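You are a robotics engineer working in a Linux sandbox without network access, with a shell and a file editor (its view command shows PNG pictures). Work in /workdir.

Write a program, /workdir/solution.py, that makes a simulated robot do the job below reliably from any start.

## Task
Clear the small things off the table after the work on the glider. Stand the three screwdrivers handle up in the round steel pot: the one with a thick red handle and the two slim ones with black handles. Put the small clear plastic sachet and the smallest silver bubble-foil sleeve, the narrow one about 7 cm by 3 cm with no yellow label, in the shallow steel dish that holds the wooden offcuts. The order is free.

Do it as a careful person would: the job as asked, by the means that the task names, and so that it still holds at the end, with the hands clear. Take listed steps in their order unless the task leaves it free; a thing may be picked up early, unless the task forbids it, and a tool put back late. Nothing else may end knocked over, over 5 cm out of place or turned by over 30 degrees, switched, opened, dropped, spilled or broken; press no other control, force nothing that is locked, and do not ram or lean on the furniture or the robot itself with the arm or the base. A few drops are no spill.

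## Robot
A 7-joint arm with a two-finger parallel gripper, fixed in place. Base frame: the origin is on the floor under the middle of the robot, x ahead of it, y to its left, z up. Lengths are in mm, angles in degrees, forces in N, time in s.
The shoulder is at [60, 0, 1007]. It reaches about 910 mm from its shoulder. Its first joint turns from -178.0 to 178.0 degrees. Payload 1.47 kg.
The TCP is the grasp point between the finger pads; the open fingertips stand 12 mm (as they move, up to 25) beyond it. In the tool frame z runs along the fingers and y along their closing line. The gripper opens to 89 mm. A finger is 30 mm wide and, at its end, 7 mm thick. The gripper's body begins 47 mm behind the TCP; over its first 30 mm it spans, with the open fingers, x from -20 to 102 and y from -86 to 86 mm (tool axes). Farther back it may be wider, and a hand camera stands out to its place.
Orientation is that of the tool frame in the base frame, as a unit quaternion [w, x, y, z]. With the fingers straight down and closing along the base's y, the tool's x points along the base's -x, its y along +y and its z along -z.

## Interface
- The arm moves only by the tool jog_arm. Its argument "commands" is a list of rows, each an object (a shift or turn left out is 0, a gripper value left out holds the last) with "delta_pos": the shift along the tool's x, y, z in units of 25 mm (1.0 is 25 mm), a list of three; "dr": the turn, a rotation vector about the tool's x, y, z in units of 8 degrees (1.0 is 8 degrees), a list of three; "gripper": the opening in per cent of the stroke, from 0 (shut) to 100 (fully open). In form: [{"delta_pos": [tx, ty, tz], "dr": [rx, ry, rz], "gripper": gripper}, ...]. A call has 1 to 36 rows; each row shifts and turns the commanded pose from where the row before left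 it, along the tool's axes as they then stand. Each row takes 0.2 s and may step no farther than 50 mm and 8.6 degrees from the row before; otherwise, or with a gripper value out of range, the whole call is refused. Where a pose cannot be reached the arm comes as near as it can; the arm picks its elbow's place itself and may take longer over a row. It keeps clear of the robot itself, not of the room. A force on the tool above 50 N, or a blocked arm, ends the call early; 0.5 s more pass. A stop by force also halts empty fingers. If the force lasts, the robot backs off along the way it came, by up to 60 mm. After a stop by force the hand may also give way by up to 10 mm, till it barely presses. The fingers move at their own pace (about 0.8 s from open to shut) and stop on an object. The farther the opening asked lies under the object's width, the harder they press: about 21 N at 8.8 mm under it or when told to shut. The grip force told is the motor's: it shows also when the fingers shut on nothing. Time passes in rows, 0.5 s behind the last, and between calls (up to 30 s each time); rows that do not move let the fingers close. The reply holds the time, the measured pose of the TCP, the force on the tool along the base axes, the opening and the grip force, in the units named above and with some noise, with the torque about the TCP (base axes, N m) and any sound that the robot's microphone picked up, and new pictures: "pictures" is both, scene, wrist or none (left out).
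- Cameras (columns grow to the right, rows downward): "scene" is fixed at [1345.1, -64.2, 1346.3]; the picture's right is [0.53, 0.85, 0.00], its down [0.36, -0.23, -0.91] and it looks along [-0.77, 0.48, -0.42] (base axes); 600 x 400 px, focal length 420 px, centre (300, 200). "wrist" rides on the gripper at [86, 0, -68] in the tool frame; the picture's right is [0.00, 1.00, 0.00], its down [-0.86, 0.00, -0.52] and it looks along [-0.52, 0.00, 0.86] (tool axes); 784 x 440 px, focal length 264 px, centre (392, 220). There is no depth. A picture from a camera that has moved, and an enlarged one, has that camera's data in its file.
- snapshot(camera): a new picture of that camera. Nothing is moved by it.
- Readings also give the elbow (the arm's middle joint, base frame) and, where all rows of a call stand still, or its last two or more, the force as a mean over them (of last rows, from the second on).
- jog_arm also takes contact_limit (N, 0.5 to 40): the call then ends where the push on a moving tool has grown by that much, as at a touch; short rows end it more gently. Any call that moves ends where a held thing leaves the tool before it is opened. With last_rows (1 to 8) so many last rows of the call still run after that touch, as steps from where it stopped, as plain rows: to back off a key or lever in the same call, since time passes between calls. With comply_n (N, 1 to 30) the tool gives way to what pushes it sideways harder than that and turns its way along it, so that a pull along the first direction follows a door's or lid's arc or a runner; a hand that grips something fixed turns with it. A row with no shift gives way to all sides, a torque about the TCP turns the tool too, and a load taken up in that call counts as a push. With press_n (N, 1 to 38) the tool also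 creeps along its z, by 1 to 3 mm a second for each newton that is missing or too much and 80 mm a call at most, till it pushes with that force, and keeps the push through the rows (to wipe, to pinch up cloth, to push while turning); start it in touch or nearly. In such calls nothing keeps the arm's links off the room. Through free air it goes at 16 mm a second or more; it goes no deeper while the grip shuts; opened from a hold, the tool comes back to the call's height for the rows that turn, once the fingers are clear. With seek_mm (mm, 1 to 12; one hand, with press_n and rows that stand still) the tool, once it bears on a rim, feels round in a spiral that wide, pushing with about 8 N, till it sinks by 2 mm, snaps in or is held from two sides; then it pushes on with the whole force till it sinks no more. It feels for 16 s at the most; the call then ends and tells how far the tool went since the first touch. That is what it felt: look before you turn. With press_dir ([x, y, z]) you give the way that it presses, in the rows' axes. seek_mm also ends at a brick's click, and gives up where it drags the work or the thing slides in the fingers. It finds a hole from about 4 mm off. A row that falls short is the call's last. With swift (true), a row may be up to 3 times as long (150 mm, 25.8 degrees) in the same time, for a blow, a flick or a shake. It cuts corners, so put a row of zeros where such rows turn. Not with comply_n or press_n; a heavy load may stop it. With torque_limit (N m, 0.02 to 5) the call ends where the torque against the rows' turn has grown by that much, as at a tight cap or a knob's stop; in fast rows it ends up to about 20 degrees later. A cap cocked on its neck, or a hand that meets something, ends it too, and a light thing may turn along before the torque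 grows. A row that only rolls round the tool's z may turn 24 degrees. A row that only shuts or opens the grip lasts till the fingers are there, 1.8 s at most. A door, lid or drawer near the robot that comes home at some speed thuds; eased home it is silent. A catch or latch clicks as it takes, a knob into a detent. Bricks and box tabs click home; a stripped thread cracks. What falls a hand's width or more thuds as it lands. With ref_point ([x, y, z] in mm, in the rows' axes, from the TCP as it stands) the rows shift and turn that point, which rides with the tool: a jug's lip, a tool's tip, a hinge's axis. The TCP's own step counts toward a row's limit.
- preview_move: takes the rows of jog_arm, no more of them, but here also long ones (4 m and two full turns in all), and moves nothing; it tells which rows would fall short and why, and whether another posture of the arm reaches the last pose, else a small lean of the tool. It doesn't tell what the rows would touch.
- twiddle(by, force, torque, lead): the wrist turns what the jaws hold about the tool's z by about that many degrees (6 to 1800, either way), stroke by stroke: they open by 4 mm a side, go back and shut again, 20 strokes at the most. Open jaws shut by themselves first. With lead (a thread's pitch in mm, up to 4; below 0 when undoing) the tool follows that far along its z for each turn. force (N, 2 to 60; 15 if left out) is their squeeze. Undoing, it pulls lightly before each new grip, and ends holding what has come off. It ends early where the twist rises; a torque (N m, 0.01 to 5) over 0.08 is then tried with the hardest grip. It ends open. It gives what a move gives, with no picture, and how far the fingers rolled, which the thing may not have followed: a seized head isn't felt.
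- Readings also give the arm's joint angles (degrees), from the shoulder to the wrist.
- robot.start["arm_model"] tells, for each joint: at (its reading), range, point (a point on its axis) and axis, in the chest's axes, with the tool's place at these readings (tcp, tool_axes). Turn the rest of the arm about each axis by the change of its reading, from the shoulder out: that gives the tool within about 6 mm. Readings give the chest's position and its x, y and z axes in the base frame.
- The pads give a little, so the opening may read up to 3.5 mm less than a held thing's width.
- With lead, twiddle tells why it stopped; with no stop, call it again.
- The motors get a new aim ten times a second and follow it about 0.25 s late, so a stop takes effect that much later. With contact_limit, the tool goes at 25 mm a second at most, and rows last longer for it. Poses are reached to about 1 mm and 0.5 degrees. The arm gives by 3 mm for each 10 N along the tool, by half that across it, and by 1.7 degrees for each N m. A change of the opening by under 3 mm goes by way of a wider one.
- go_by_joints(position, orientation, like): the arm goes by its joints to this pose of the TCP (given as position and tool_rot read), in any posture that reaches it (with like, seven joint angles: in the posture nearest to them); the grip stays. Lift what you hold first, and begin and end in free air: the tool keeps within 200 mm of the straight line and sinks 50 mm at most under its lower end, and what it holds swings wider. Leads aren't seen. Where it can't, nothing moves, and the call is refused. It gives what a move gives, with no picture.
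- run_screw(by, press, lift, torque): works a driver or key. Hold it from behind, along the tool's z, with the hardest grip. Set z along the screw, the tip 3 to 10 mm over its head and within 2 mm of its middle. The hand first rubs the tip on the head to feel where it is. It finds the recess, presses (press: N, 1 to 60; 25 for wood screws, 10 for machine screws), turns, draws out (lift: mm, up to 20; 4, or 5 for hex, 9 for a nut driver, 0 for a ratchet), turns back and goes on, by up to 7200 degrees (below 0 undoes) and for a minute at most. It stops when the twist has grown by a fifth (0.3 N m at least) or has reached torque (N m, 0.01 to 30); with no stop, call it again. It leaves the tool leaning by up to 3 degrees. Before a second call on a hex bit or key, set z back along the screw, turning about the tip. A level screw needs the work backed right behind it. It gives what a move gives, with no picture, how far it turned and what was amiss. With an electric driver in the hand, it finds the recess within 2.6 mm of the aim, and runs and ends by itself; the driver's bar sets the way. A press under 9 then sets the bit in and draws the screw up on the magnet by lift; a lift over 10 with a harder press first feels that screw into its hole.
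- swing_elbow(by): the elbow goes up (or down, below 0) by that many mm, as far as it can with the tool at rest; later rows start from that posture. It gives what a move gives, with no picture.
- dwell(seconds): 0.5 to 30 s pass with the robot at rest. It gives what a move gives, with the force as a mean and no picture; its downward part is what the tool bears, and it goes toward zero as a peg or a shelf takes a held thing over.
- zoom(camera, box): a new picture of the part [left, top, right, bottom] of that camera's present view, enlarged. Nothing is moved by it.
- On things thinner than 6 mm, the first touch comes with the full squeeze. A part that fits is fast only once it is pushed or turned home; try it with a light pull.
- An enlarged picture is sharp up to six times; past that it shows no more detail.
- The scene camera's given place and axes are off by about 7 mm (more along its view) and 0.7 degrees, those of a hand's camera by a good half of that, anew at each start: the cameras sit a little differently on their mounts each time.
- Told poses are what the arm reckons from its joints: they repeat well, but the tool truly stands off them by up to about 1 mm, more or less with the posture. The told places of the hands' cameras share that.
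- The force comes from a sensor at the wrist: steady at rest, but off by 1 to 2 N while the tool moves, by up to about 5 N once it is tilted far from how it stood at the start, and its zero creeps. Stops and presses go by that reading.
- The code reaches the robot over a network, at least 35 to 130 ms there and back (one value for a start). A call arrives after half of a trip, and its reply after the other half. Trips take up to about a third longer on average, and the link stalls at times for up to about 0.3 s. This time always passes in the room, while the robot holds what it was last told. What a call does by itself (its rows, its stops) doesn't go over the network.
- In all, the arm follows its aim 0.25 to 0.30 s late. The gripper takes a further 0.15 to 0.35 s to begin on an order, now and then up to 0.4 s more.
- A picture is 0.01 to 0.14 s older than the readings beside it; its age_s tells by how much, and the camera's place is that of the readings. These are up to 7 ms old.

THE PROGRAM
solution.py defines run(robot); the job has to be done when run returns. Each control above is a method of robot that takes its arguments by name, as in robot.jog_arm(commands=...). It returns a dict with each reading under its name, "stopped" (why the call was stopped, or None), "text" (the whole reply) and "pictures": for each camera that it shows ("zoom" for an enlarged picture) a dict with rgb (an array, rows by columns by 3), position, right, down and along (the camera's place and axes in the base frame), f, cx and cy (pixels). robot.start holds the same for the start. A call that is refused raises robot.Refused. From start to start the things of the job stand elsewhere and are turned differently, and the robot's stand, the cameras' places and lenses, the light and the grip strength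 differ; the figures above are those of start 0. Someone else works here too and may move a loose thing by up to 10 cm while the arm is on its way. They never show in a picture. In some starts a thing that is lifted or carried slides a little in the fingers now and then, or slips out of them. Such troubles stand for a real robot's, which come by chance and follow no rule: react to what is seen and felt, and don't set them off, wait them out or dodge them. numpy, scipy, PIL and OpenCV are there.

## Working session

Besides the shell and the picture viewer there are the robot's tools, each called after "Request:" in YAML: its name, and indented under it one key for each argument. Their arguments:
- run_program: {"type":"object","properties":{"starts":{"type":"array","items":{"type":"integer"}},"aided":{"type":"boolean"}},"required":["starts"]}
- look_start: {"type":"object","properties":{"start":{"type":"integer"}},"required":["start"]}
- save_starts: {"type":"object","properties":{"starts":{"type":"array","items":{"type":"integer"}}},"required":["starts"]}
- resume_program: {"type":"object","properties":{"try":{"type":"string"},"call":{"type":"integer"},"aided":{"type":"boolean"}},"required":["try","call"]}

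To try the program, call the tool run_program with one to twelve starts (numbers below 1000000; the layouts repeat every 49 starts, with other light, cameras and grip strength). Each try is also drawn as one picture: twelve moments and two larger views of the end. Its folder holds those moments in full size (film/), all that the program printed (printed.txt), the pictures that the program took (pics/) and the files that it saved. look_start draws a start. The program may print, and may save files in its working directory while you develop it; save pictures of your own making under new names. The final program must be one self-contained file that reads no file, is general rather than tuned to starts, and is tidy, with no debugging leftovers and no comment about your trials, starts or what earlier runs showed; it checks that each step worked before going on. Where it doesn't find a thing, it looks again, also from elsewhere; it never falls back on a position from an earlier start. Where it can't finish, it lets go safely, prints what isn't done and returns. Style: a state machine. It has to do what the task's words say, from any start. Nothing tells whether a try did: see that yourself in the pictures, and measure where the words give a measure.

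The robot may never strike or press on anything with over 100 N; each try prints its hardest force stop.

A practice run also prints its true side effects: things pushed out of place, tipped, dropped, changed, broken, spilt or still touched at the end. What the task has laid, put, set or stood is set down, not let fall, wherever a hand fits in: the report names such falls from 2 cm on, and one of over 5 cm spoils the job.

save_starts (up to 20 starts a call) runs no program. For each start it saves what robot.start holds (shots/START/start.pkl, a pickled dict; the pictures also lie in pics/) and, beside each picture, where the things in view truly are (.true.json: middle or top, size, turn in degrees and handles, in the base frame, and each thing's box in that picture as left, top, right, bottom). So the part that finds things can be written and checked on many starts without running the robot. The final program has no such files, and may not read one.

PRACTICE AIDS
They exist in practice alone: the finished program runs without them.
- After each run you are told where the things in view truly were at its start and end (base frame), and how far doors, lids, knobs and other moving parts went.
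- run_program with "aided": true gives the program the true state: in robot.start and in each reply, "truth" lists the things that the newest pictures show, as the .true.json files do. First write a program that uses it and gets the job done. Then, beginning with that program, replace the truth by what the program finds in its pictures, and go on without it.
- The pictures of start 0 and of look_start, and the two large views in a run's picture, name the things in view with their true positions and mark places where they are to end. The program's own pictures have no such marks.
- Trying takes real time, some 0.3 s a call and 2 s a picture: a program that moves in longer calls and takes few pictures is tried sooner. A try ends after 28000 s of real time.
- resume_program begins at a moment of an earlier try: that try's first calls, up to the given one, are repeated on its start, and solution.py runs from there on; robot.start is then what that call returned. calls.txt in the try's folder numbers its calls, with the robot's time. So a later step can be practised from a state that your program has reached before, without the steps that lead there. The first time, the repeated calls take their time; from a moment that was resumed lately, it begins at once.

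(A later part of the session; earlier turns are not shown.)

```bash
cd /workdir; ls; wc -l src/*; cat src/1_head.py src/2_vision.py
```

```text
__pycache__
build.sh
dev
pics
runs
shots
solution.py
src
src_v1
src_v2
start0
  157 src/1_head.py
  491 src/2_vision.py
   31 src/3_hold.py
  108 src/4_space.py
  125 src/5_arm.py
  168 src/6_plans.py
  401 src/7_job.py
 1481 total
"""Clears the glider table: three screwdrivers into the pot, sachet and sleeve into the dish.

Lengths are in mm and angles in degrees, in the robot's base frame unless stated.
A pose is (x, y, z, yaw, tilt): at tilt 0 the fingers point down and the hand camera
lies towards yaw; a positive tilt swings the fingertips towards yaw.
"""
import itertools
from collections import Counter
from dataclasses import dataclass
from enum import Enum, auto

import cv2
import numpy as np
from scipy import ndimage
from scipy.optimize import least_squares
from scipy.spatial import cKDTree
from scipy.spatial.transform import Rotation


# ---------------------------------------------------------------- the things

@dataclass(frozen=True)
class Vessel:
    name: str
    length: float
    width: float
    height: float
    floor: float


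@dataclass(frozen=True)
class Driver:
    """A screwdriver. Places along it are measured from the butt of the handle."""
    name: str
    colour: str
    length: float
    width: float
    body_from: float
    shaft_from: float
    grip_at: float
    balance_at: float

    @property
    def height(self):
        return self.width


@dataclass(frozen=True)
class Packet:
    name: str
    length: float
    width: float
    height: float
    glitters: bool


POT = Vessel("steel pot", 60, 60, 80, 4)
DISH = Vessel("steel dish", 128, 88, 18, 4)
HEX_DRIVER = Driver("all-black screwdriver", "black", 115, 8.4, 0, 100, 11, 48)
FINE_DRIVER = Driver("steel-capped black screwdriver", "black", 125, 8, 12, 79, 19, 48)
RED_DRIVER = Driver("red screwdriver", "red", 155, 18, 3, 88, 18, 50)
SLEEVE = Packet("foil sleeve", 73, 25, 9, True)
SACHET = Packet("clear sachet", 32, 26, 4, False)

# Short screwdrivers go first, so that the fingers stay above those already standing.
ORDER = (HEX_DRIVER, FINE_DRIVER, RED_DRIVER, SLEEVE, SACHET)


def vessel_for(thing):
    return POT if isinstance(thing, Driver) else DISH


@dataclass
class Sighting:
    """Where a thing lies: xy is its middle, or a screwdriver's butt; yaw points to its tip."""
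    xy: np.ndarray
    yaw: float
    score: float
    outline: np.ndarray = None
    sure: bool = True
    overturned: bool = False

    def along(self, distance):
        return self.xy + heading(self.yaw) * distance


# ------------------------------------------------------------------ geometry

UP = np.array([0.0, 0.0, 1.0])
SHOULDER = np.array([60.0, 0.0, 1007.0])
STROKE = 89.0
PAD_HALF_WIDTH = 15.0


def wrap(angle):
    return (angle + 180.0) % 360.0 - 180.0


def heading(yaw):
    angle = np.radians(yaw)
    return np.stack([np.cos(angle), np.sin(angle)], axis=-1)


def bearing(vector):
    return np.degrees(np.arctan2(vector[1], vector[0]))


def turned(points, yaw):
    return np.asarray(points) @ np.array([heading(yaw), heading(yaw + 90.0)])


def polar(place):
    """Distance and bearing of a place from the arm's first axis."""
    offset = place[:2] - SHOULDER[:2]
    return np.linalg.norm(offset), bearing(offset)


def polar_pose(radius, azimuth, z, twist, tilt):
    return np.r_[SHOULDER[:2] + radius * heading(azimuth), z, azimuth + twist, tilt]


def axes_of(poses):
    """Tool axes, as matrix columns, of one pose or of an array of poses."""
    angles = np.asarray(poses)[..., 3:5] * [1.0, -1.0]
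    return Rotation.from_euler("ZY", angles, degrees=True).as_matrix() * [1.0, -1.0, -1.0]


def pose_with(tool_point, place, yaw, tilt):
    """The pose that brings a point of the tool frame to a place."""
    pose = np.r_[place, yaw, tilt]
    pose[:3] -= axes_of(pose) @ tool_point
    return pose


def shifted(pose, offset):
    return pose + np.r_[offset, 0.0, 0.0]


def subdivide(route, step, turn):
    """Poses along a route, its first left out, at most step and turn apart."""
    poses = []
    for start, end in zip(route, route[1:]):
        change = end - start
        parts = max(np.linalg.norm(change[:3]) / step, np.linalg.norm(change[3:]) / turn, 1.0)
        poses.extend(np.linspace(start, end, int(np.ceil(parts)) + 1)[1:])
    return np.array(poses)


def fingertip_z(opening):
    """How far the fingertips stand beyond the TCP."""
    return np.interp(opening, [27, 36, 45, 53, 71, 89], [25.5, 25.0, 24.0, 22.9, 18.6, 12.4])


def lattice(*ranges):
    return np.stack(np.meshgrid(*ranges, indexing="ij"), axis=-1).reshape(-1, len(ranges))


# ------------------------------------------------------------------ pictures

WORK_MIDDLE = np.array([450.0, 0.0])
WORK_HALF_SIZE = np.array([520.0, 820.0])
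WORK_RADIUS = 880.0


class View:
    """A picture from the hand camera, with the camera's corrected place."""

    def __init__(self, picture, arm, mount, border=2.0):
        self.rgb = picture["rgb"]
        self.lens = np.array([[picture["f"], 0.0, picture["cx"] - 0.5],
                              [0.0, picture["f"], picture["cy"] - 0.5],
                              [0.0, 0.0, 1.0]])
        self.told_origin = np.array(picture["position"], float)
        self.told_axes = np.column_stack([picture["right"], picture["down"], picture["along"]])
        self.tcp, self.tool_axes, self.opening = arm.position, arm.axes, arm.opening
        self.settle(mount, border)

    def frame(self, mount):
        """Origin and axes for a mount error: shift and rotation vector in camera axes."""
        turn = Rotation.from_rotvec(mount[3:6], degrees=True).as_matrix()
        return self.told_origin + self.told_axes @ mount[:3], self.told_axes @ turn

    def settle(self, mount, border=2.0):
        """Applies the mount error and masks the pixels that the hand covers."""
        self.origin, self.axes = self.frame(mount)
        self.open_pixels = np.full(self.rgb.shape[:2], 255, np.uint8)
        inner, tip = self.opening / 2 - border / 2, fingertip_z(self.opening) + border
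        outer = self.opening / 2 + border
        sections = [[(inner, tip), (outer + 13, tip), (outer + 14, tip - 45), (inner, tip - 45)],
                    [(inner, tip - 38), (outer + 22, tip - 38), (outer + 56, tip - 58),
                     (outer + 56, -50), (0, -50), (inner - 8, tip - 48)]]
        parts = [[(x, side * y, z) for y, z in section for x in (-15 - border, 15 + border)]
                 for section in sections for side in (-1, 1)]
        parts.append(lattice([-30 - border, 20], [-70, 70], [-50, -42 + border]))
        for part in parts:
            pixels = self.project(self.tcp + np.array(part) @ self.tool_axes.T)
            cv2.fillConvexPoly(self.open_pixels, cv2.convexHull(pixels.astype(np.int32)), 0)

    def project(self, points):
        rays = (points - self.origin) @ self.axes @ self.lens.T
        return rays[..., :2] / np.maximum(rays[..., 2:], 1e-3)

    def relevel(self, xy, from_z, to_z):
        """Follows lines of sight from one level plane to another."""
        share = (self.origin[2] - to_z) / (self.origin[2] - from_z)
        return self.origin[:2] + (xy - self.origin[:2]) * share

    def on_plane(self, image, corner, z, size, mm):
        """An image in this view's pixels, redrawn on a level plane; nought where out of view."""
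        plane = np.column_stack([[mm, 0, 0], [0, mm, 0], np.r_[corner, z] - self.origin])
        warp = self.lens @ self.axes.T @ plane
        result = cv2.warpPerspective(image, warp, size,
                                     flags=cv2.INTER_LINEAR | cv2.WARP_INVERSE_MAP)
        depth = warp[2, 0] * np.arange(size[0]) + warp[2, 1] * np.arange(size[1])[:, None]
        result[depth + warp[2, 2] <= 0] = 0
        return result


class Patch:
    """A view redrawn from straight above, with columns along x and rows along y."""

    def __init__(self, view, z, middle, half_size, mm):
        self.view, self.z, self.mm = view, z, mm
        self.corner = middle - half_size
        size = tuple(int(n) for n in np.ones(2) * 2 * half_size / mm)
        self.rgb = view.on_plane(view.rgb, self.corner, z, size, mm).astype(np.float32)
        self.seen = view.on_plane(view.open_pixels, self.corner, z, size, mm) == 255

    def to_base(self, pixels):
        return self.corner + np.asarray(pixels) * self.mm

    def sample(self, image, places):
        pixels = (places - self.corner) / self.mm
        return ndimage.map_coordinates(np.asarray(image, np.float32),
                                       [pixels[..., 1], pixels[..., 0]], order=1)

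    def morph(self, mask, operation, diameter):
        return morph(mask, operation, diameter / self.mm)


def morph(mask, operation, pixels):
    disc = cv2.getStructuringElement(cv2.MORPH_ELLIPSE, (int(pixels) | 1,) * 2)
    return cv2.morphologyEx(mask.astype(np.uint8), operation, disc) > 0


def filled(mask, largest):
    """The mask with its holes of up to the given number of pixels filled."""
    _, labels, stats, _ = cv2.connectedComponentsWithStats((~mask).astype(np.uint8), connectivity=4)
    return mask | (stats[:, cv2.CC_STAT_AREA] <= largest)[labels]


def tones(rgb):
    """Greyness (blue over red), redness (red over green) and lightness, as logarithms."""
    red, green, blue = cv2.split(np.log(rgb.astype(np.float32) + 8.0))
    return cv2.merge([blue - red, red - green, red])


@dataclass
class Table:
    z: float
    tone: np.ndarray

    def shows_in(self, tone):
        """Which pixels have the colour of the table's covering, lit or shaded."""
        grey, red, light = cv2.split(tone - self.tone)
        return (np.abs(grey + 0.04) < 0.26) & (np.abs(red) < 0.25) & (light > -1.1)


class TonePatch(Patch):
    """A patch whose tones are measured against the bare table nearby."""

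    def __init__(self, view, table, height, middle, half_size, mm):
        super().__init__(view, table.z + height, middle, half_size, mm)
        self.table = table
        tone = tones(cv2.GaussianBlur(self.rgb, (0, 0), 0.7))
        bare = (table.shows_in(tone) & self.seen).astype(np.float32)
        weighted = np.dstack([(tone - table.tone) * bare[..., None], bare])
        small = cv2.resize(weighted, None, fx=mm / 5, fy=mm / 5, interpolation=cv2.INTER_AREA)
        small = cv2.GaussianBlur(small, (0, 0), 4)
        ground = cv2.resize(small[..., :3] / (small[..., 3:] + 0.002), bare.shape[::-1])
        self.tone = (tone - table.tone - ground) * self.seen[..., None]
        self.grey, self.red, self.light = cv2.split(self.tone)

    def blobs(self, mask, least, most):
        """Outlines of the wholly visible regions of a mask with an area in the given range."""
        contours, nesting = cv2.findContours(mask.astype(np.uint8), cv2.RETR_CCOMP,
                                             cv2.CHAIN_APPROX_NONE)
        inner = self.morph(self.seen, cv2.MORPH_ERODE, 3)
        inner[[0, -1], :] = inner[:, [0, -1]] = False
        for index, contour in enumerate(contours):
            columns, rows = contour[:, 0].T
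            if (nesting[0, index, 3] < 0 and inner[rows, columns].all()
                    and least < cv2.contourArea(contour) * self.mm ** 2 < most):
                yield self.to_base(contour[:, 0])


# --------------------------------------------------------------- calibration

def fine_detail(view, z, mm):
    patch = Patch(view, z, WORK_MIDDLE, WORK_HALF_SIZE, mm)
    light = np.log(patch.rgb.mean(axis=2) + 10.0)
    detail = cv2.GaussianBlur(light, (0, 0), 1) - cv2.GaussianBlur(light, (0, 0), 5)
    return detail, cv2.erode(patch.seen.astype(np.uint8), np.ones((15, 15)))


def agreement(views, z):
    """How well the views coincide on a level plane."""
    layers = [np.clip(detail, -0.2, 0.2) * seen
              for detail, seen in (fine_detail(view, z, 5.0) for view in views)]
    return (sum(layers) ** 2).sum() / (sum((layer ** 2).sum() for layer in layers) + 1e-6)


def sharp_peak(scores):
    """The subpixel place of a clear maximum of a correlation, or None."""
    row, column = np.unravel_index(scores.argmax(), scores.shape)
    near = scores[row - 1:row + 2, column - 1:column + 2].astype(float)
    if scores.max() < 0.75 or near.shape != (3, 3):
        return None
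    slope = np.array([near[1, 2] - near[1, 0], near[2, 1] - near[0, 1]]) / 2
    mixed = (near[2, 2] + near[0, 0] - near[0, 2] - near[2, 0]) / 4
    curve = np.array([[near[1, 2] + near[1, 0] - 2 * near[1, 1], mixed],
                      [mixed, near[2, 1] + near[0, 1] - 2 * near[1, 1]]])
    if np.linalg.eigvalsh(curve)[1] > -0.02:
        return None
    return np.array([column, row]) - np.linalg.solve(curve, slope)


def shared_marks(views, z, reach, mm=1.5, half=12):
    """Yields marks seen in two views: the views' numbers and the mark's place in each."""
    details = [fine_detail(view, z, mm) for view in views]
    wide = half + reach
    for pair in itertools.combinations(range(len(views)), 2):
        (first, first_seen), (second, second_seen) = (details[index] for index in pair)
        both = cv2.erode(first_seen & second_seen, np.ones((2 * half + 1,) * 2))
        both = np.pad(both[wide:-wide, wide:-wide], wide)
        corners = cv2.goodFeaturesToTrack(np.clip(first, -0.06, 0.06), 120, 0.01, 14,
                                          mask=both, blockSize=9)
        for x, y in [] if corners is None else corners[:, 0].astype(int):
            peak = sharp_peak(cv2.matchTemplate(
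                second[y - wide:y + wide + 1, x - wide:x + wide + 1],
                first[y - half:y + half + 1, x - half:x + half + 1], cv2.TM_CCOEFF_NORMED))
            if peak is not None:
                pixels = np.array([[x, y], peak + [x - reach, y - reach]])
                yield pair, np.c_[WORK_MIDDLE - WORK_HALF_SIZE + pixels * mm, [z, z]]


def calibrate(views):
    """The camera's mount error and the table, from marks that several views share, or None."""
    levels = SHOULDER[2] + np.arange(-400.0, -40.0, 10.0)
    guess = np.r_[np.zeros(6), max(levels, key=lambda z: agreement(views, z))]

    def gaps(values, numbers, rays):
        origins, axes = (np.array(part)[numbers] for part in zip(*(v.frame(values) for v in views)))
        lines = np.einsum("npij,npj->npi", axes, rays)
        hits = origins + lines * (values[6] - origins[..., 2:]) / lines[..., 2:]
        return hits[:, 0, :2] - hits[:, 1, :2]

    def residuals(values, numbers, rays, weights):
        return np.r_[(gaps(values, numbers, rays) * weights).ravel(), values[:3] / 8, values[3:6]]

    for reach in (14, 4):
        marks = list(shared_marks(views, guess[6], reach))
        if len(marks) < 40:
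            return None
        numbers, places = (np.array(part) for part in zip(*marks))
        rays = np.array([[(place - views[n].origin) @ views[n].axes for n, place in zip(*mark)]
                         for mark in marks])
        for scale in (8, 4, 2, 1, 0.5, 0.5, 0.5):
            weights = 1 / (1 + (gaps(guess, numbers, rays) ** 2).sum(1, keepdims=True) / scale ** 2)
            guess = least_squares(residuals, guess, args=(numbers, rays, weights)).x
        for view in views:
            view.settle(guess)
    smooth = [tones(cv2.medianBlur(view.rgb, 21)) for view in views]
    flat = weights[:, 0] > 0.3
    samples = [smooth[n][tuple(views[n].project(place).astype(int)[::-1])]
               for n, place in zip(numbers[flat, 0], places[flat, 0])]
    if len(samples) < 25:
        return None
    return guess[:6], Table(guess[6], np.median(samples, axis=0))


# ------------------------------------------------------------------- finders

def narrowest_box(outline):
    """Middle, yaw of the long side, length and width of the narrowest box round an outline."""
    yaws = np.arange(0.0, 180.0, 0.5)
    yaw = yaws[np.ptp(outline @ heading(yaws + 90.0).T, axis=0).argmin()]
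    local = turned(outline, -yaw)
    return (turned((local.min(0) + local.max(0)) / 2, yaw), yaw, *np.ptp(local, axis=0))


def long_axis(outline):
    """Centroid and yaw of the long axis of the area inside an outline."""
    moments = cv2.moments(outline.astype(np.float32))
    yaw = bearing([moments["mu20"] - moments["mu02"], 2 * moments["mu11"]]) / 2
    return np.array([moments["m10"], moments["m01"]]) / moments["m00"], yaw


def likeness(*errors):
    """One for no error, falling off as errors pass one tolerance each."""
    return float(np.exp(-0.5 * np.sum(np.square(errors))))


def shaft_evidence(patch, driver, end, yaw):
    """How clearly a thin line runs on from one end of a handle."""
    shaft = driver.length - driver.shaft_from
    local = lattice(np.arange(driver.body_from + 2.0, shaft - 2.0), np.arange(-6.0, 6.1, 0.5))
    places = (end + turned(local, yaw)).reshape(-1, 25, 2)
    grey, light = patch.sample(patch.grey, places), patch.sample(patch.light, places)
    greyer = grey[:, 7:-7] - np.maximum(grey[:, :-14], grey[:, 14:])
    darker = np.minimum(light[:, :-14], light[:, 14:]) - light[:, 7:-7]
    return np.median(greyer + np.clip(darker, 0.0, 0.15) / 2, axis=0).max()


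def find_drivers(patch, driver):
    if driver.colour == "red":
        masks = [patch.morph(patch.red > 0.45, cv2.MORPH_CLOSE, 3)]
    else:
        masks = [(patch.light < level) & (patch.red < 0.2) for level in (-0.6, -0.85)]
        masks = [patch.morph(mask, cv2.MORPH_CLOSE, 2) for mask in masks]
        masks = [mask & ~patch.morph(mask, cv2.MORPH_OPEN, 16) for mask in masks]
    handle = driver.shaft_from - driver.body_from
    area = handle * driver.width
    for mask in masks:
        for outline in patch.blobs(patch.morph(mask, cv2.MORPH_OPEN, 3.6), area / 3, area * 2):
            outline = patch.view.relevel(outline, patch.z, patch.table.z + driver.width / 2)
            centroid, yaw = long_axis(outline)
            local = turned(outline - centroid, -yaw)
            length, width = np.ptp(local[:, 0]), 2 * np.median(np.abs(local[:, 1])) + patch.mm
            middle = centroid + heading(yaw) * (local[:, 0].min() + length / 2)
            ahead, behind = (shaft_evidence(patch, driver, middle + heading(a) * length / 2, a)
                             for a in (yaw, yaw + 180.0))
            yaw = yaw if ahead > behind else wrap(yaw + 180.0)
            score = likeness((length - handle) / 8, (width - driver.width) / 2.5)
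            yield Sighting(middle - heading(yaw) * (driver.body_from + handle / 2), yaw, score,
                           sure=abs(ahead - behind) > 0.06)


def find_packets(patch, packet):
    area = packet.length * packet.width
    if packet.glitters:
        masks = [patch.grey > 0.27, (patch.grey > 0.35) & (patch.light > -0.7)]
    else:
        masks = [(patch.grey > level) & (patch.light > -0.3) for level in (0.14, 0.2)]
    for mask in masks:
        mask = patch.morph(patch.morph(mask, cv2.MORPH_CLOSE, 2), cv2.MORPH_OPEN, 5)
        for outline in patch.blobs(mask, 0.4 * area, 1.3 * area):
            middle, yaw, length, width = narrowest_box(outline)
            core = middle + turned(lattice(np.arange(-8.0, 9.0), np.arange(-6.0, 7.0)), yaw)
            light, grey = patch.sample(patch.light, core), patch.sample(patch.grey, core)
            score = likeness((length - packet.length) / 6, (width - packet.width) / 4)
            if (light.std() > 0.1) != packet.glitters:
                score *= 0.6
            if grey.mean() < 0.3 or light.mean() < -0.7:
                continue
            outline = patch.view.relevel(outline, patch.z, patch.table.z + packet.height / 2)
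            centroid, axis_yaw = long_axis(outline)
            yaw = axis_yaw if length > 2 * width else yaw
            local = turned(outline - centroid, -yaw)
            if local[:, 0].max() < -local[:, 0].min():
                yaw, local = wrap(yaw + 180.0), -local
            smooth = np.abs(np.diff(light.reshape(17, 13), axis=0)).mean() < 0.04
            yield Sighting(centroid, yaw, score, local, overturned=packet.glitters and smooth)


def find_dishes(patch, dish):
    area = dish.length * dish.width
    for neck in (2, 30):
        steel = patch.morph(patch.grey > 0.35, cv2.MORPH_OPEN, 2)
        steel = patch.morph(filled(steel, area / 3 / patch.mm ** 2), cv2.MORPH_OPEN, neck)
        for outline in patch.blobs(steel, 0.75 * area, 1.3 * area):
            middle, yaw, length, width = narrowest_box(outline)
            floor = middle + turned(lattice(np.arange(-50, 51, 5), np.arange(-30, 31, 5)), yaw)
            if np.median(patch.sample(patch.light, floor)) > -0.8:
                yield Sighting(middle, yaw,
                               likeness((length - dish.length) / 6, (width - dish.width) / 6))


def find_pots(patch, pot):
    radius = pot.width / 2
    span = np.arange(-int(38 / patch.mm), int(38 / patch.mm) + 1) * patch.mm
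    distance = np.hypot(span, span[:, None])
    steel, seen = (patch.grey > 0.4).astype(np.float32), patch.seen.astype(np.float32)
    shares = []
    for ring in (np.abs(distance - radius + 4) < 2.5, np.abs(distance - radius - 4.5) < 2.5):
        ring = (ring / ring.sum()).astype(np.float32)
        shares.append(cv2.filter2D(steel, -1, ring) / np.maximum(cv2.filter2D(seen, -1, ring), 0.4))
    response = shares[0] - shares[1]
    peaks = (response > 0.4) & (response == ndimage.maximum_filter(response, len(span)))
    spokes, radii = heading(np.arange(0.0, 360.0, 5.0)), np.arange(radius - 7, radius + 7, 0.25)
    for middle in patch.to_base(np.argwhere(peaks)[:, ::-1]):
        places = middle + spokes[:, None] * radii[:, None]
        fall = -ndimage.gaussian_filter1d(patch.sample(patch.grey, places), 3, axis=1, order=1)
        visible = patch.sample(patch.seen, places).min(axis=1) > 0.99
        usable = visible & (fall.max(axis=1) > 0.012)
        edge = places[np.arange(len(spokes)), fall.argmax(axis=1)][usable]
        if len(edge) < 20:
            continue
        fit = least_squares(lambda c, e=edge: np.linalg.norm(e - c, axis=1) - radius + 0.3,
                            middle, loss="cauchy", f_scale=0.7)
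        on_circle = np.count_nonzero(np.abs(fit.fun) < 1.3)
        yield Sighting(fit.x, 0.0, (on_circle / max(visible.sum(), 30)) ** 2)


def find(view, table, things, middle=WORK_MIDDLE, half_size=WORK_HALF_SIZE, mm=1.0):
    """For each thing, its sightings within reach in one view, the best first."""
    patches, found = {}, {}
    for thing in things:
        height = thing.height if isinstance(thing, Vessel) else 4.0
        if height not in patches:
            patches[height] = TonePatch(view, table, height, middle, half_size, mm)
        finder = (find_drivers if isinstance(thing, Driver) else
                  find_packets if isinstance(thing, Packet) else
                  find_pots if thing is POT else find_dishes)
        sightings = [sighting for sighting in finder(patches[height], thing)
                     if sighting.score > 0.25 and polar(sighting.xy)[0] < WORK_RADIUS]
        found[thing] = []
        for sighting in sorted(sightings, key=lambda s: -s.score):
            if all(apart(thing, sighting, other) > 20 for other in found[thing]):
                found[thing].append(sighting)
    return found


def middle_of(thing, sighting):
    """The middle of a thing; for a screwdriver, that of its coloured handle."""
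    if isinstance(thing, Driver):
        return sighting.along((thing.body_from + thing.shaft_from) / 2)
    return sighting.xy


def apart(thing, first, second):
    return np.linalg.norm(middle_of(thing, first) - middle_of(thing, second))


def vote(thing, sightings):
    """One sighting for each place where views saw the thing, the best supported first."""
    groups = []
    for sighting in sorted(sightings, key=lambda s: -s.score - s.sure):
        group = next((g for g in groups if apart(thing, g[0], sighting) < 12), None)
        if group is None:
            groups.append([sighting])
        else:
            group.append(sighting)
    return [group[0] for group in sorted(groups, key=lambda g: -sum(s.score for s in g))]


# -------------------------------------------------------------------- checks

def coloured_like(tone, thing):
    """Where tones, measured against the table, are those of a thing or of its handle."""
    grey, red, light = cv2.split(tone)
    if not isinstance(thing, Driver):
        return grey > 0.14
    return red > 0.4 if thing.colour == "red" else light < -0.55


def still_there(view, table, thing, sighting):
    """Whether what the hand leaves in view of a thing's place shows the thing."""
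    height = thing.height if isinstance(thing, Vessel) else thing.height / 2
    patch = TonePatch(view, table, height, middle_of(thing, sighting), 100.0,
                      0.7 if thing is POT else 0.5)
    if thing is POT:
        return any(apart(POT, seen, sighting) < 10.0 and seen.score > 0.15
                   for seen in find_pots(patch, POT))
    if thing is DISH:
        square = lattice(*[np.linspace(-0.5, 0.5, 21)] * 2)
        local = square[np.abs(square).max(axis=1) == 0.5] * [DISH.length - 12, DISH.width - 12]
    elif isinstance(thing, Packet):
        local = 0.7 * sighting.outline
    else:
        local = lattice(np.arange(thing.body_from + 3.0, thing.shaft_from - 3.0), [0.0])
    places = sighting.xy + turned(local, sighting.yaw)
    places = places[patch.sample(patch.seen, places) > 0.99]
    coloured = patch.morph(coloured_like(patch.tone, thing), cv2.MORPH_DILATE, 4)
    return patch.sample(coloured, places).sum() >= 0.8 * len(places)


def passes_rim(view, table, driver, pot_xy, yaw):
    """Whether a held screwdriver hides the pot's far rim but not its near wall."""

    def sample(image, along, asides, heights):
        local = lattice([along], asides, table.z + POT.height + heights)
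        pixels = view.project(np.c_[pot_xy + turned(local[:, :2], yaw), local[:, 2]])
        return ndimage.map_coordinates(image, pixels.T[::-1], order=0).reshape(len(asides), -1)

    rim, wall = np.arange(-3.0, 4.0, 0.25), np.arange(-6.0, -1.0, 0.25)
    tone = tones(view.rgb)
    tone -= [np.median(sample(part, POT.width / 2, np.arange(-20.0, 21.0), wall))
             for part in cv2.split(tone)]
    handle = morph(coloured_like(tone, driver), cv2.MORPH_OPEN, 5)
    middle = (view.tcp[:2] - pot_xy) @ heading(yaw + 90.0) + np.arange(-3.0, 4.0)
    return (sample(handle, -POT.width / 2, middle, rim).all(axis=1).any()
            and not sample(handle, POT.width / 2, middle, wall).all(axis=1).any())


class Contents:
    """What a close view shows in a vessel, on a grid in the vessel's own frame."""

    MM = 0.5

    def __init__(self, view, table, vessel, sighting):
        self.vessel, self.sighting = vessel, sighting
        half_size = np.array([vessel.length, vessel.width]) / 2
        self.corner = -half_size - (30.0 if vessel is POT else 10.0)
        local = np.dstack(np.meshgrid(*(np.arange(low, -low, self.MM) for low in self.corner)))
        patch = TonePatch(view, table, vessel.height - 3, sighting.xy, 100.0, self.MM)
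        places = sighting.xy + turned(local, sighting.yaw)
        self.grey, self.red, self.light = (patch.sample(tone, places)
                                           for tone in (patch.grey, patch.red, patch.light))
        self.to_wall = (half_size - 6 - np.abs(local)).min(axis=2)

    def distance_to(self, masks):
        """Distance to the area that any of the masks covers, below nought inside it."""
        area = np.any(masks, axis=0).astype(np.uint8)
        outside, inside = (cv2.distanceTransform(part, cv2.DIST_L2, cv2.DIST_MASK_PRECISE)
                           for part in (1 - area, area))
        return np.minimum((outside - inside) * self.MM, 100.0)

    def room(self, distances, shape, places):
        """For each place, the least of the distances under a shape that is put there."""
        cells = (places[:, None] + shape - self.corner) / self.MM
        return ndimage.map_coordinates(distances, cells.T[::-1], order=1, mode="nearest").min(0)

    def wood(self):
        """Where the dish is less grey than its steel; brightly lit wood needs less of that."""
        floor = self.to_wall > 0
        share = np.where(self.light > np.median(self.light[floor]) + 0.08, 0.85, 0.68)
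        wooden = self.grey < share * np.median(self.grey[floor])
        return morph(wooden, cv2.MORPH_OPEN, 5 / self.MM) & floor

    def gain(self, before, taken):
        """The area that a new thing covers since an earlier look, or None."""
        if self.vessel is POT:
            new = (np.abs(self.light - before.light) > 0.3) | (self.red - before.red > 0.35)
            width, area = 3.0, 40.0
        else:
            change = self.light + self.grey - before.light - before.grey
            floor = self.distance_to([self.wood(), before.wood(), *taken]) > 2.0
            floor &= self.to_wall > 0
            new = floor & (np.abs(change - np.median(change[floor])) > 0.04)
            new = filled(morph(new, cv2.MORPH_CLOSE, 2 / self.MM), 250 / self.MM ** 2)
            width, area = 15.0, 450.0
        _, labels, stats, _ = cv2.connectedComponentsWithStats(
            morph(new, cv2.MORPH_OPEN, width / self.MM).astype(np.uint8))
        sizes = stats[1:, cv2.CC_STAT_AREA] * self.MM ** 2
        return labels == sizes.argmax() + 1 if sizes.max(initial=0.0) > area else None
```

```bash
cd /workdir; cat src/3_hold.py src/4_space.py src/5_arm.py
```

```text
# -------------------------------------------------------- things in the hand

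class Hold:
    """A thing between the fingers, in the tool frame, as it lies once they have centred it."""

    def __init__(self, thing, sighting, table, arm):
        self.thing, self.opening, self.taken_at = thing, thing.width, arm.pose
        z = table.z + thing.height / 2
        self.origin = (np.r_[sighting.xy, z] - arm.position) @ arm.axes
        self.axis = np.r_[heading(sighting.yaw), 0.0] @ arm.axes
        if isinstance(thing, Driver):
            self.origin[1] = self.axis[1] = 0.0
            self.axis /= np.linalg.norm(self.axis)
            self.tip = self.origin + self.axis * thing.length
            along = np.linspace(0.0, thing.length, 12)
            radii = np.where(along < thing.shaft_from, thing.width / 2, 2.0)
            self.balls = np.c_[self.origin + np.outer(along, self.axis), radii]
        else:
            edge = self.origin + turned(sighting.outline, sighting.yaw) @ arm.axes[:2]
            between = edge[np.abs(edge[:, 0]) < PAD_HALF_WIDTH, 1]
            edge[:, 1] -= (between.min() + between.max()) / 2
            self.opening = np.ptp(between)
            self.tip = edge[sighting.outline[:, 0].argmax()]
            self.balls = np.insert(edge[::max(1, len(edge) // 40)], 3, thing.height / 2, axis=1)

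    def sighting(self, pose):
        """Where the thing would lie if let go at a pose."""
        axes = axes_of(pose)
        return Sighting(pose[:2] + (axes @ self.origin)[:2], bearing(axes @ self.axis), 0.0)


# ---------------------------------------------------------------- free space

def hand_balls(opening):
    """Balls (x, y, z, radius) in the tool frame that cover fingers, body, camera and wrist."""
    half, tip = opening / 2, fingertip_z(opening)
    side = [(x, half + 3.5, tip - 4, 4) for x in (-11, 0, 11)]
    side += [(x, half + 6, tip - back, 7) for x in (-8, 8) for back in (14, 28)]
    side += [(0, half + 12, tip - 45, 14), (0, half + 28, tip - 57, 13),
             (0, half + 42, tip - 67, 14), (90, 20, -78, 22)]
    side += [(0, 25, z, 32) for z in (-72, -100, -130)]
    middle = [(-42, 0, -96, 26), (55, 0, -103, 15)] + [(0, 0, z, 48) for z in (-165, -205, -245)]
    return np.vstack([side, np.array(side) * [1, -1, 1, 1], middle])


def wrist_of(poses):
    """Where the arm's last joint and the end of its forearm lie, roughly, at one or more poses."""
    along = axes_of(poses)[..., 2]
    joint = np.asarray(poses)[..., :3] - 247.0 * along
    inward = (SHOULDER - joint) * [1.0, 1.0, 0.0]
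    inward -= along * (inward * along).sum(axis=-1, keepdims=True)
    return joint, joint + 76.0 * inward / (np.linalg.norm(inward, axis=-1, keepdims=True) + 1e-6)


def body_points(thing, sighting):
    """Points on a thing that lies or stands on the table, with z from the table."""
    if isinstance(thing, Driver):
        local = lattice(np.arange(0.0, thing.length + 1, 5), [-0.4, 0.4], [0.8])
        local[:, 1] *= np.where(local[:, 0] < thing.shaft_from, thing.width, 3.0)
        local[:, 2] *= thing.width
    elif thing is POT:
        angles, levels = lattice(np.arange(0, 360, 12), np.arange(8, thing.height + 1, 8)).T
        local = np.c_[heading(angles) * thing.width / 2, levels]
    else:
        local = lattice(np.linspace(-0.5, 0.5, 21) * thing.length,
                        np.linspace(-0.5, 0.5, 15) * thing.width, [thing.height])
    return np.c_[sighting.xy + turned(local[:, :2], sighting.yaw), local[:, 2]]


class Space:
    """The table's extent and what stands on it, from where views show no bare table."""

    CELL = 8.0
    CORNER = WORK_MIDDLE - WORK_HALF_SIZE
    SIZE = tuple((2 * WORK_HALF_SIZE / CELL).astype(int).tolist())
    LEVELS = np.arange(4.0, 330.0, CELL)

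    def __init__(self, views, table):
        self.table = table
        bare = sum(self.shown(view, self.bare_pixels(view), 0.0) for view in views)
        seen = sum(self.shown(view, view.open_pixels, 0.0) for view in views)
        ground = ndimage.binary_opening(bare > 0.6 * seen, iterations=5).astype(np.uint8)
        regions, _ = cv2.findContours(ground, cv2.RETR_EXTERNAL, cv2.CHAIN_APPROX_SIMPLE)
        hull = cv2.convexHull(max(regions, key=cv2.contourArea))
        self.edge = (self.CORNER + hull[:, 0] * self.CELL).astype(np.float32)
        inside = ndimage.binary_erosion(cv2.fillConvexPoly(ground * 0, hull, 1), iterations=4)
        self.cells = self.CORNER + np.dstack(np.indices(inside.shape)[::-1]) * self.CELL
        self.heights = inside * self.LEVELS[-1]
        self.obstacles = None
        for view in views:
            self.carve(view)

    def bare_pixels(self, view):
        bare = self.table.shows_in(tones(cv2.medianBlur(view.rgb, 3))).astype(np.uint8)
        return cv2.morphologyEx(bare, cv2.MORPH_CLOSE, np.ones((4, 4))) * view.open_pixels

    def shown(self, view, pixels, height):
        return view.on_plane(pixels, self.CORNER, self.table.z + height, self.SIZE, self.CELL) > 200

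    def carve(self, view):
        """Cuts the clutter down to below every line of sight that ends on bare table."""
        bare = self.bare_pixels(view)
        for level in self.LEVELS:
            seen_through = self.shown(view, bare, level)
            self.heights[seen_through & (self.heights >= level)] = level - self.CELL

    def arrange(self, places, without, tallest):
        """Sets the obstacles: clutter, known things not left out, and handles over the pot."""
        points = []
        for thing, sighting in places.items():
            body = body_points(thing, sighting)
            distance, _ = cKDTree(body[:, :2]).query(self.cells, distance_upper_bound=40.0)
            self.heights[distance < (31.0 if thing is POT else 10.0)] = 0.0
            if thing not in without:
                points.append(body)
        if POT in places and POT not in without:
            angles, levels = lattice(np.arange(0, 360, 15),
                                     np.arange(POT.floor + tallest, POT.height, -10)).T
            points.append(np.c_[places[POT].xy + heading(angles) * levels[:, None] / 3, levels])
        points += [np.insert(self.cells[self.heights >= level], 2, level, axis=1)
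                   for level in self.LEVELS]
        self.obstacles = cKDTree(np.vstack(points) + UP * self.table.z)

    def inside(self, xy):
        """How far a place lies inside the table's edge."""
        return cv2.pointPolygonTest(self.edge, (float(xy[0]), float(xy[1])), True)

    def clearance(self, poses, opening, hold=None, with_table=False):
        """For each pose, the least gap between obstacles and the hand with what it holds."""
        poses = np.array(poses)
        balls = np.vstack([hand_balls(opening)] + ([hold.balls] if hold else []))
        centres = poses[:, None, :3] + np.einsum("nij,bj->nbi", axes_of(poses), balls[:, :3])
        centres = np.concatenate([centres, wrist_of(poses)[1][:, None]], axis=1)
        distance, _ = self.obstacles.query(centres, distance_upper_bound=110.0)
        if with_table:
            distance = np.minimum(distance, centres[..., 2] - self.table.z)
        return np.minimum(distance - np.r_[balls[:, 3], 55.0], 50.0).min(axis=1)


# ------------------------------------------------------------------- the arm

class Setback(Exception):
    """A step did not work out."""


class Arm:
    """The robot's controls in terms of poses, with its latest readings."""

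    def __init__(self, robot):
        self.robot = robot
        self.reading = robot.start

    @property
    def position(self):
        return np.array(self.reading["position"], float)

    @property
    def axes(self):
        return Rotation.from_quat(np.roll(self.reading["tool_rot"], -1)).as_matrix()

    @property
    def opening(self):
        return self.reading["opening"]

    @property
    def grip_force(self):
        return self.reading["grip_force"]

    @property
    def joints(self):
        return np.array(self.reading["joint angles"], float)

    @property
    def pose(self):
        axes = self.axes
        return np.r_[self.position, bearing(axes[:, 1]) + 90.0, bearing([-axes[2, 2], axes[2, 0]])]

    def rows(self, route, step, turn):
        """Rows along a route from the present pose; its yaws run on from the present yaw."""
        position, axes, rows = self.position, self.axes, []
        for pose in subdivide([self.pose, *route], step, turn):
            target = axes_of(pose)
            spin = Rotation.from_matrix(axes.T @ target).as_rotvec(degrees=True)
            rows.append({"delta_pos": (axes.T @ (pose[:3] - position) / 25.0).tolist(),
                         "dr": (spin / 8.0).tolist()})
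            position, axes = pose[:3], target
        return rows

    def windings(self, goal):
        """The goal with its yaw reached either way round, the kinder way for the wrist first."""
        here, joints = self.pose, self.joints
        roll = joints[6] + joints[4] * np.cos(np.radians(joints[5]))
        swing = polar(wrist_of(goal)[0])[1] - polar(wrist_of(here)[0])[1]
        turns = wrap(goal[3] - here[3]) + np.array([-360.0, 0.0, 360.0])
        rolls = np.abs(roll + swing - turns)
        return [np.r_[goal[:3], here[3] + turns[index], goal[4]]
                for index in np.argsort(rolls) if rolls[index] <= max(215.0, rolls.min())]

    def spin_to(self, goal):
        return abs(self.windings(goal)[0][3] - self.pose[3])

    def reaches(self, route):
        rows = self.rows(route, 120.0, 20.0)
        try:
            return "fall short" not in self.robot.preview_move(commands=rows)["text"]
        except self.robot.Refused:
            return False

    def jog(self, rows, **options):
        """Runs rows; returns why they were stopped, or None."""
        for first in range(0, len(rows), 36):
            self.reading = self.robot.jog_arm(commands=rows[first:first + 36], **options)
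            if self.reading["stopped"]:
                break
        return self.reading["stopped"]

    def follow(self, route, step=30.0, opening=None):
        rows = self.rows(route, step, 7.0) + [{}, {}]
        if opening is not None:
            rows[0]["gripper"] = 100.0 * opening / STROKE
        stopped = self.jog(rows)
        if stopped or np.linalg.norm(self.position - route[-1][:3]) > 8.0:
            raise Setback(stopped or "the arm fell short")

    def nearby(self, pose):
        """The pose with its yaw reached the short way round."""
        yaw = self.pose[3]
        return np.r_[pose[:3], yaw + wrap(pose[3] - yaw), pose[4]]

    def move(self, pose, step=20.0, opening=None):
        self.follow([self.nearby(pose)], step, opening)

    def shift(self, offset, step=12.0):
        self.move(shifted(self.pose, offset), step)

    def feel(self, pose, step):
        """Moves towards a pose until something is touched; returns whether it was."""
        return bool(self.jog(self.rows([self.nearby(pose)], step, 2.0), contact_limit=3.0))

    def touch_down(self, pose, above, below):
        """Sinks to just above a pose, then slowly to just below it; returns whether it touched."""
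        return (self.feel(shifted(pose, UP * above), 4.0)
                or self.feel(shifted(pose, UP * -below), 0.8))

    def grip(self, opening):
        self.jog([{"gripper": float(np.clip(100.0 * opening / STROKE, 0.0, 100.0))}, {}, {}])

    def is_twisted(self):
        return abs(self.joints[2]) > 40.0 or abs(self.joints[4]) > 80.0

    def untwist(self, pose):
        """Goes by the joints to a pose in free air, with the elbow up and the wrist plain."""
        azimuth = polar(pose)[1]
        self.reading = self.robot.go_by_joints(
            position=pose[:3].tolist(),
            orientation=np.roll(Rotation.from_matrix(axes_of(pose)).as_quat(), 1).tolist(),
            like=[azimuth, -15.0, 0.0, 110.0, 0.0, 80.0, wrap(azimuth - pose[3])])

    def picture(self, box=None):
        if box is None:
            return self.robot.snapshot(camera="wrist")["pictures"]["wrist"]
        return self.robot.zoom(camera="wrist", box=box)["pictures"]["zoom"]
```

```bash
cd /workdir; cat src/6_plans.py
```

```text
# --------------------------------------------------------------------- plans
# A choice is a list of poses: one to travel to, then those that must be reachable from it.

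TRAVEL_OPENING = 60.0
WRIST_RADIUS = 570.0
FOREARM_REACH = 642.0
FLIP_GRASP_TILT = 55.0
FLIP_RELEASE_TILT = -49.0


def cheapest_first(ranked):
    return [item for _, item in sorted(ranked, key=lambda pair: pair[0])]


def approach_opening(thing):
    return thing.width + (20.0 if isinstance(thing, Driver) else 16.0)


def routes(here, goal, upright):
    """Ever higher routes to a goal that keep away from the arm's foot."""
    for rise in (None, 0.0, 35.0, 70.0, 110.0, 160.0, 220.0):
        start, end = here.copy(), goal.copy()
        for pose in (start, end) if rise is not None else ():
            climb = max(here[2], goal[2]) + rise - pose[2]
            radius, azimuth = polar(pose)
            inward = np.clip(radius - WRIST_RADIUS, 0.0, climb / 2)
            pose[:3] += np.r_[-inward * heading(azimuth), climb]
        halfway = (start + end) / 2
        radius, azimuth = polar(halfway)
        if upright:
            place = polar_pose(420.0, azimuth, halfway[2], 0.0, 0.0)[:3]
            yield [start, np.r_[place, start[3], 0.0], np.r_[place, end[3], 0.0], end, goal]
        else:
            least = min(320.0, (polar(start)[0] + polar(end)[0]) / 2)
            halfway[:2] += heading(azimuth) * max(least - radius, 0.0)
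            yield [start, halfway, end, goal]


def on_table(table, xy, yaw, tilt):
    """The pose in which the nearly shut fingertips rest on the table at a place."""
    corner = [-PAD_HALF_WIDTH * np.sign(tilt), 0.0, fingertip_z(0.0)]
    return pose_with(corner, np.r_[xy, table.z], yaw, tilt)


def end_grasps(table, thing, sighting):
    """Slanted grasps (cost, pose) near the blunt end, with which a thing can be upended."""
    if isinstance(thing, Packet):
        xy = sighting.along(-0.22 * thing.length)
        return [(0.0, on_table(table, xy, sighting.yaw, FLIP_GRASP_TILT))]
    xy = sighting.along(thing.grip_at)
    return [(abs(tilt - 39.0) / 3, on_table(table, xy, sighting.yaw, tilt))
            for tilt in (40.0, 35.0, 46.0, 30.0)]


def middle_grasps(table, thing, sighting):
    """Grasps (cost, pose) that serve to lay a thing elsewhere; upright ones for a packet."""
    if isinstance(thing, Driver):
        return [(abs(tilt) / 4 + abs(skew) / 2 + abs(slide) / 5 + way / 90,
                 on_table(table, sighting.along(thing.balance_at + slide),
                          sighting.yaw + way + skew, tilt))
                for way, tilt, skew, slide in lattice([0, 180], [0, 15, 30, 42, -15],
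                                                      [0, -20, 20, -35, 35], [0, -25, 15])]
    ways, xy = (0.0, 180.0, 90.0, 270.0), sighting.xy
    if thing.length > 2 * thing.width:
        along, across = sighting.outline.T
        widest = (along[across.argmin()] + along[across.argmax()]) / 2
        ways, xy = ways[:2], sighting.along(0.7 * widest)
    return [(abs(slide) + 12.0 * (way % 180.0 > 0),
             on_table(table, xy + heading(sighting.yaw + way) * slide, sighting.yaw + way, 0.0))
            for way, slide in lattice(ways, thing.length * np.array([0, -0.1, 0.1, -0.25, 0.25]))]


def grasp_choices(space, thing, grasps):
    """Hover and grasp poses for those grasps that have room."""
    ranked = []
    for cost, pose in grasps:
        hover = shifted(pose, np.r_[-20.0 * np.sign(pose[4]) * heading(pose[3]), 55.0])
        radius, azimuth = polar(pose)
        joint, forearm = wrist_of(pose)
        if (polar(joint)[0] > max(WRIST_RADIUS, radius + 1.0)
                or np.linalg.norm(forearm - SHOULDER) > FOREARM_REACH):
            continue
        gap = min(*space.clearance(np.linspace(hover, pose, 5), approach_opening(thing)),
                  *space.clearance([hover], TRAVEL_OPENING))
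        if gap > 2.0:
            cost += max(15.0 - gap, 0.0) + max(abs(wrap(pose[3] - azimuth)) - 100.0, 0.0) / 10
            ranked.append((cost, [hover, pose]))
    return cheapest_first(ranked)


def table_choices(space, arm, hold):
    """Poses above and on bare table where the held thing would lie handily.

    A packet held by its end is stood on its tip, leaning over, so that it lies down turned over.
    """
    here, table, thing = arm.pose, space.table, hold.thing
    z, tilt = hold.taken_at[[2, 4]]
    turn = wrap(hold.sighting(hold.taken_at).yaw - hold.taken_at[3])
    ranked = []
    for radius, swing, twist in lattice([400, 450, 500, 550], np.arange(-36, 37, 6),
                                        [-100, -75, -50, -20, 20, 50, 75, 100]):
        pose = polar_pose(radius, polar(here)[1] + swing, z, twist - turn, tilt)
        lying = hold.sighting(pose)
        if isinstance(thing, Packet) and tilt > FLIP_GRASP_TILT / 2:
            pose = pose_with(hold.tip, np.r_[pose[:2], table.z], pose[3], FLIP_RELEASE_TILT)
        points = body_points(thing, lying) + UP * table.z
        poses = [pose, cheapest_first(end_grasps(table, thing, lying))[0]]
        room = min(space.obstacles.query(points)[0].min() - 15.0,
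                   space.inside(points[0]) - 30.0, space.inside(points[-1]) - 30.0,
                   *space.clearance(poses, TRAVEL_OPENING))
        if room > 10.0 and max(polar(joint)[0] for joint in wrist_of(poses)[0]) < WRIST_RADIUS:
            cost = (np.linalg.norm(pose[:2] - here[:2]) + arm.spin_to(pose)
                    + abs(abs(twist) - 75.0) + 4 * max(40.0 - room, 0.0))
            ranked.append((cost, [shifted(pose, UP * 25.0), pose]))
    return cheapest_first(ranked)


def upright_pose(hold, tip, yaw, lean=0.0):
    """The pose that stands a held screwdriver with its tip at a place."""
    return pose_with(hold.tip, tip, yaw, bearing(hold.axis[[0, 2]]) - 90.0 + lean)


def pot_choices(arm, hold, floor, height, former_yaw):
    """Poses with the screwdriver upright: beside the pot, over it and on its floor."""
    ranked = []
    for twist in (-140, -125, -110, -95, -80, 80, 95, 110, 125, 140):
        yaw = polar(floor)[1] + twist
        poses = [upright_pose(hold, floor + np.r_[aside * heading(yaw), rise], yaw)
                 for aside, rise in ((60.0, height), (5.0, height), (5.0, 0.0))]
        cost = abs(abs(twist) - 105) + arm.spin_to(poses[0]) / 8
        if former_yaw is not None:
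            cost += abs(wrap(yaw - former_yaw)) / 2
        ranked.append((cost, poses))
    return cheapest_first(ranked)


def dish_choices(arm, hold, contents, taken):
    """Poses above and on the dish's floor for a held packet.

    Free floor round the packet counts most, then room for the fingers, then slack for
    a packet that has slid along the pads and for the fingers' spread as they let go.
    """
    dish, to_wall = contents.sighting, contents.to_wall
    to_things = contents.distance_to([contents.wood(), *taken])
    edge = hold.balls[:, :2] * [1, -1]
    packet = np.vstack([edge, (edge + edge.mean(axis=0)) / 2])
    slid = np.vstack([edge + [6.0, 0.0], edge - [6.0, 0.0]])
    fingers, spread = (lattice(np.linspace(-1, 1, 7) * PAD_HALF_WIDTH, np.r_[sides, -sides])
                       for sides in hold.opening / 2 + np.array([[0, 5, 9], [9, 12, 15]]))
    wishes = ((3.0, packet, np.minimum(to_things, to_wall + 1), (-50.0, 2.5)),
              (1.0, fingers, to_things, (-4.0, 2.0)),
              (0.9, fingers, to_wall, (-7.0, 1.0)),
              (0.5, slid, to_wall, (-50.0, 1.0)),
              (0.3, spread, to_things, (-6.0, 1.0)),
              (0.1, spread, to_wall, (-7.0, 0.0)))
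    places = lattice(np.arange(-45, 46, 1.5), np.arange(-27, 28, 1.5))
    ranked = []
    for yaw in np.arange(0.0, 360.0, 7.5):
        merits = sum(weight * contents.room(gaps, turned(shape, yaw), places).clip(*limits)
                     for weight, shape, gaps, limits in wishes)
        xy = dish.xy + turned(places[merits.argmax()], dish.yaw)
        pose = np.r_[xy, hold.taken_at[2] + DISH.floor, dish.yaw + yaw, 0.0]
        twist = abs(wrap(pose[3] - polar(pose)[1]))
        cost = arm.spin_to(pose) / 200 + max(twist - 150.0, 0.0) / 10 - merits.max()
        ranked.append((cost, [shifted(pose, UP * 30.0), pose]))
    return cheapest_first(ranked)
```

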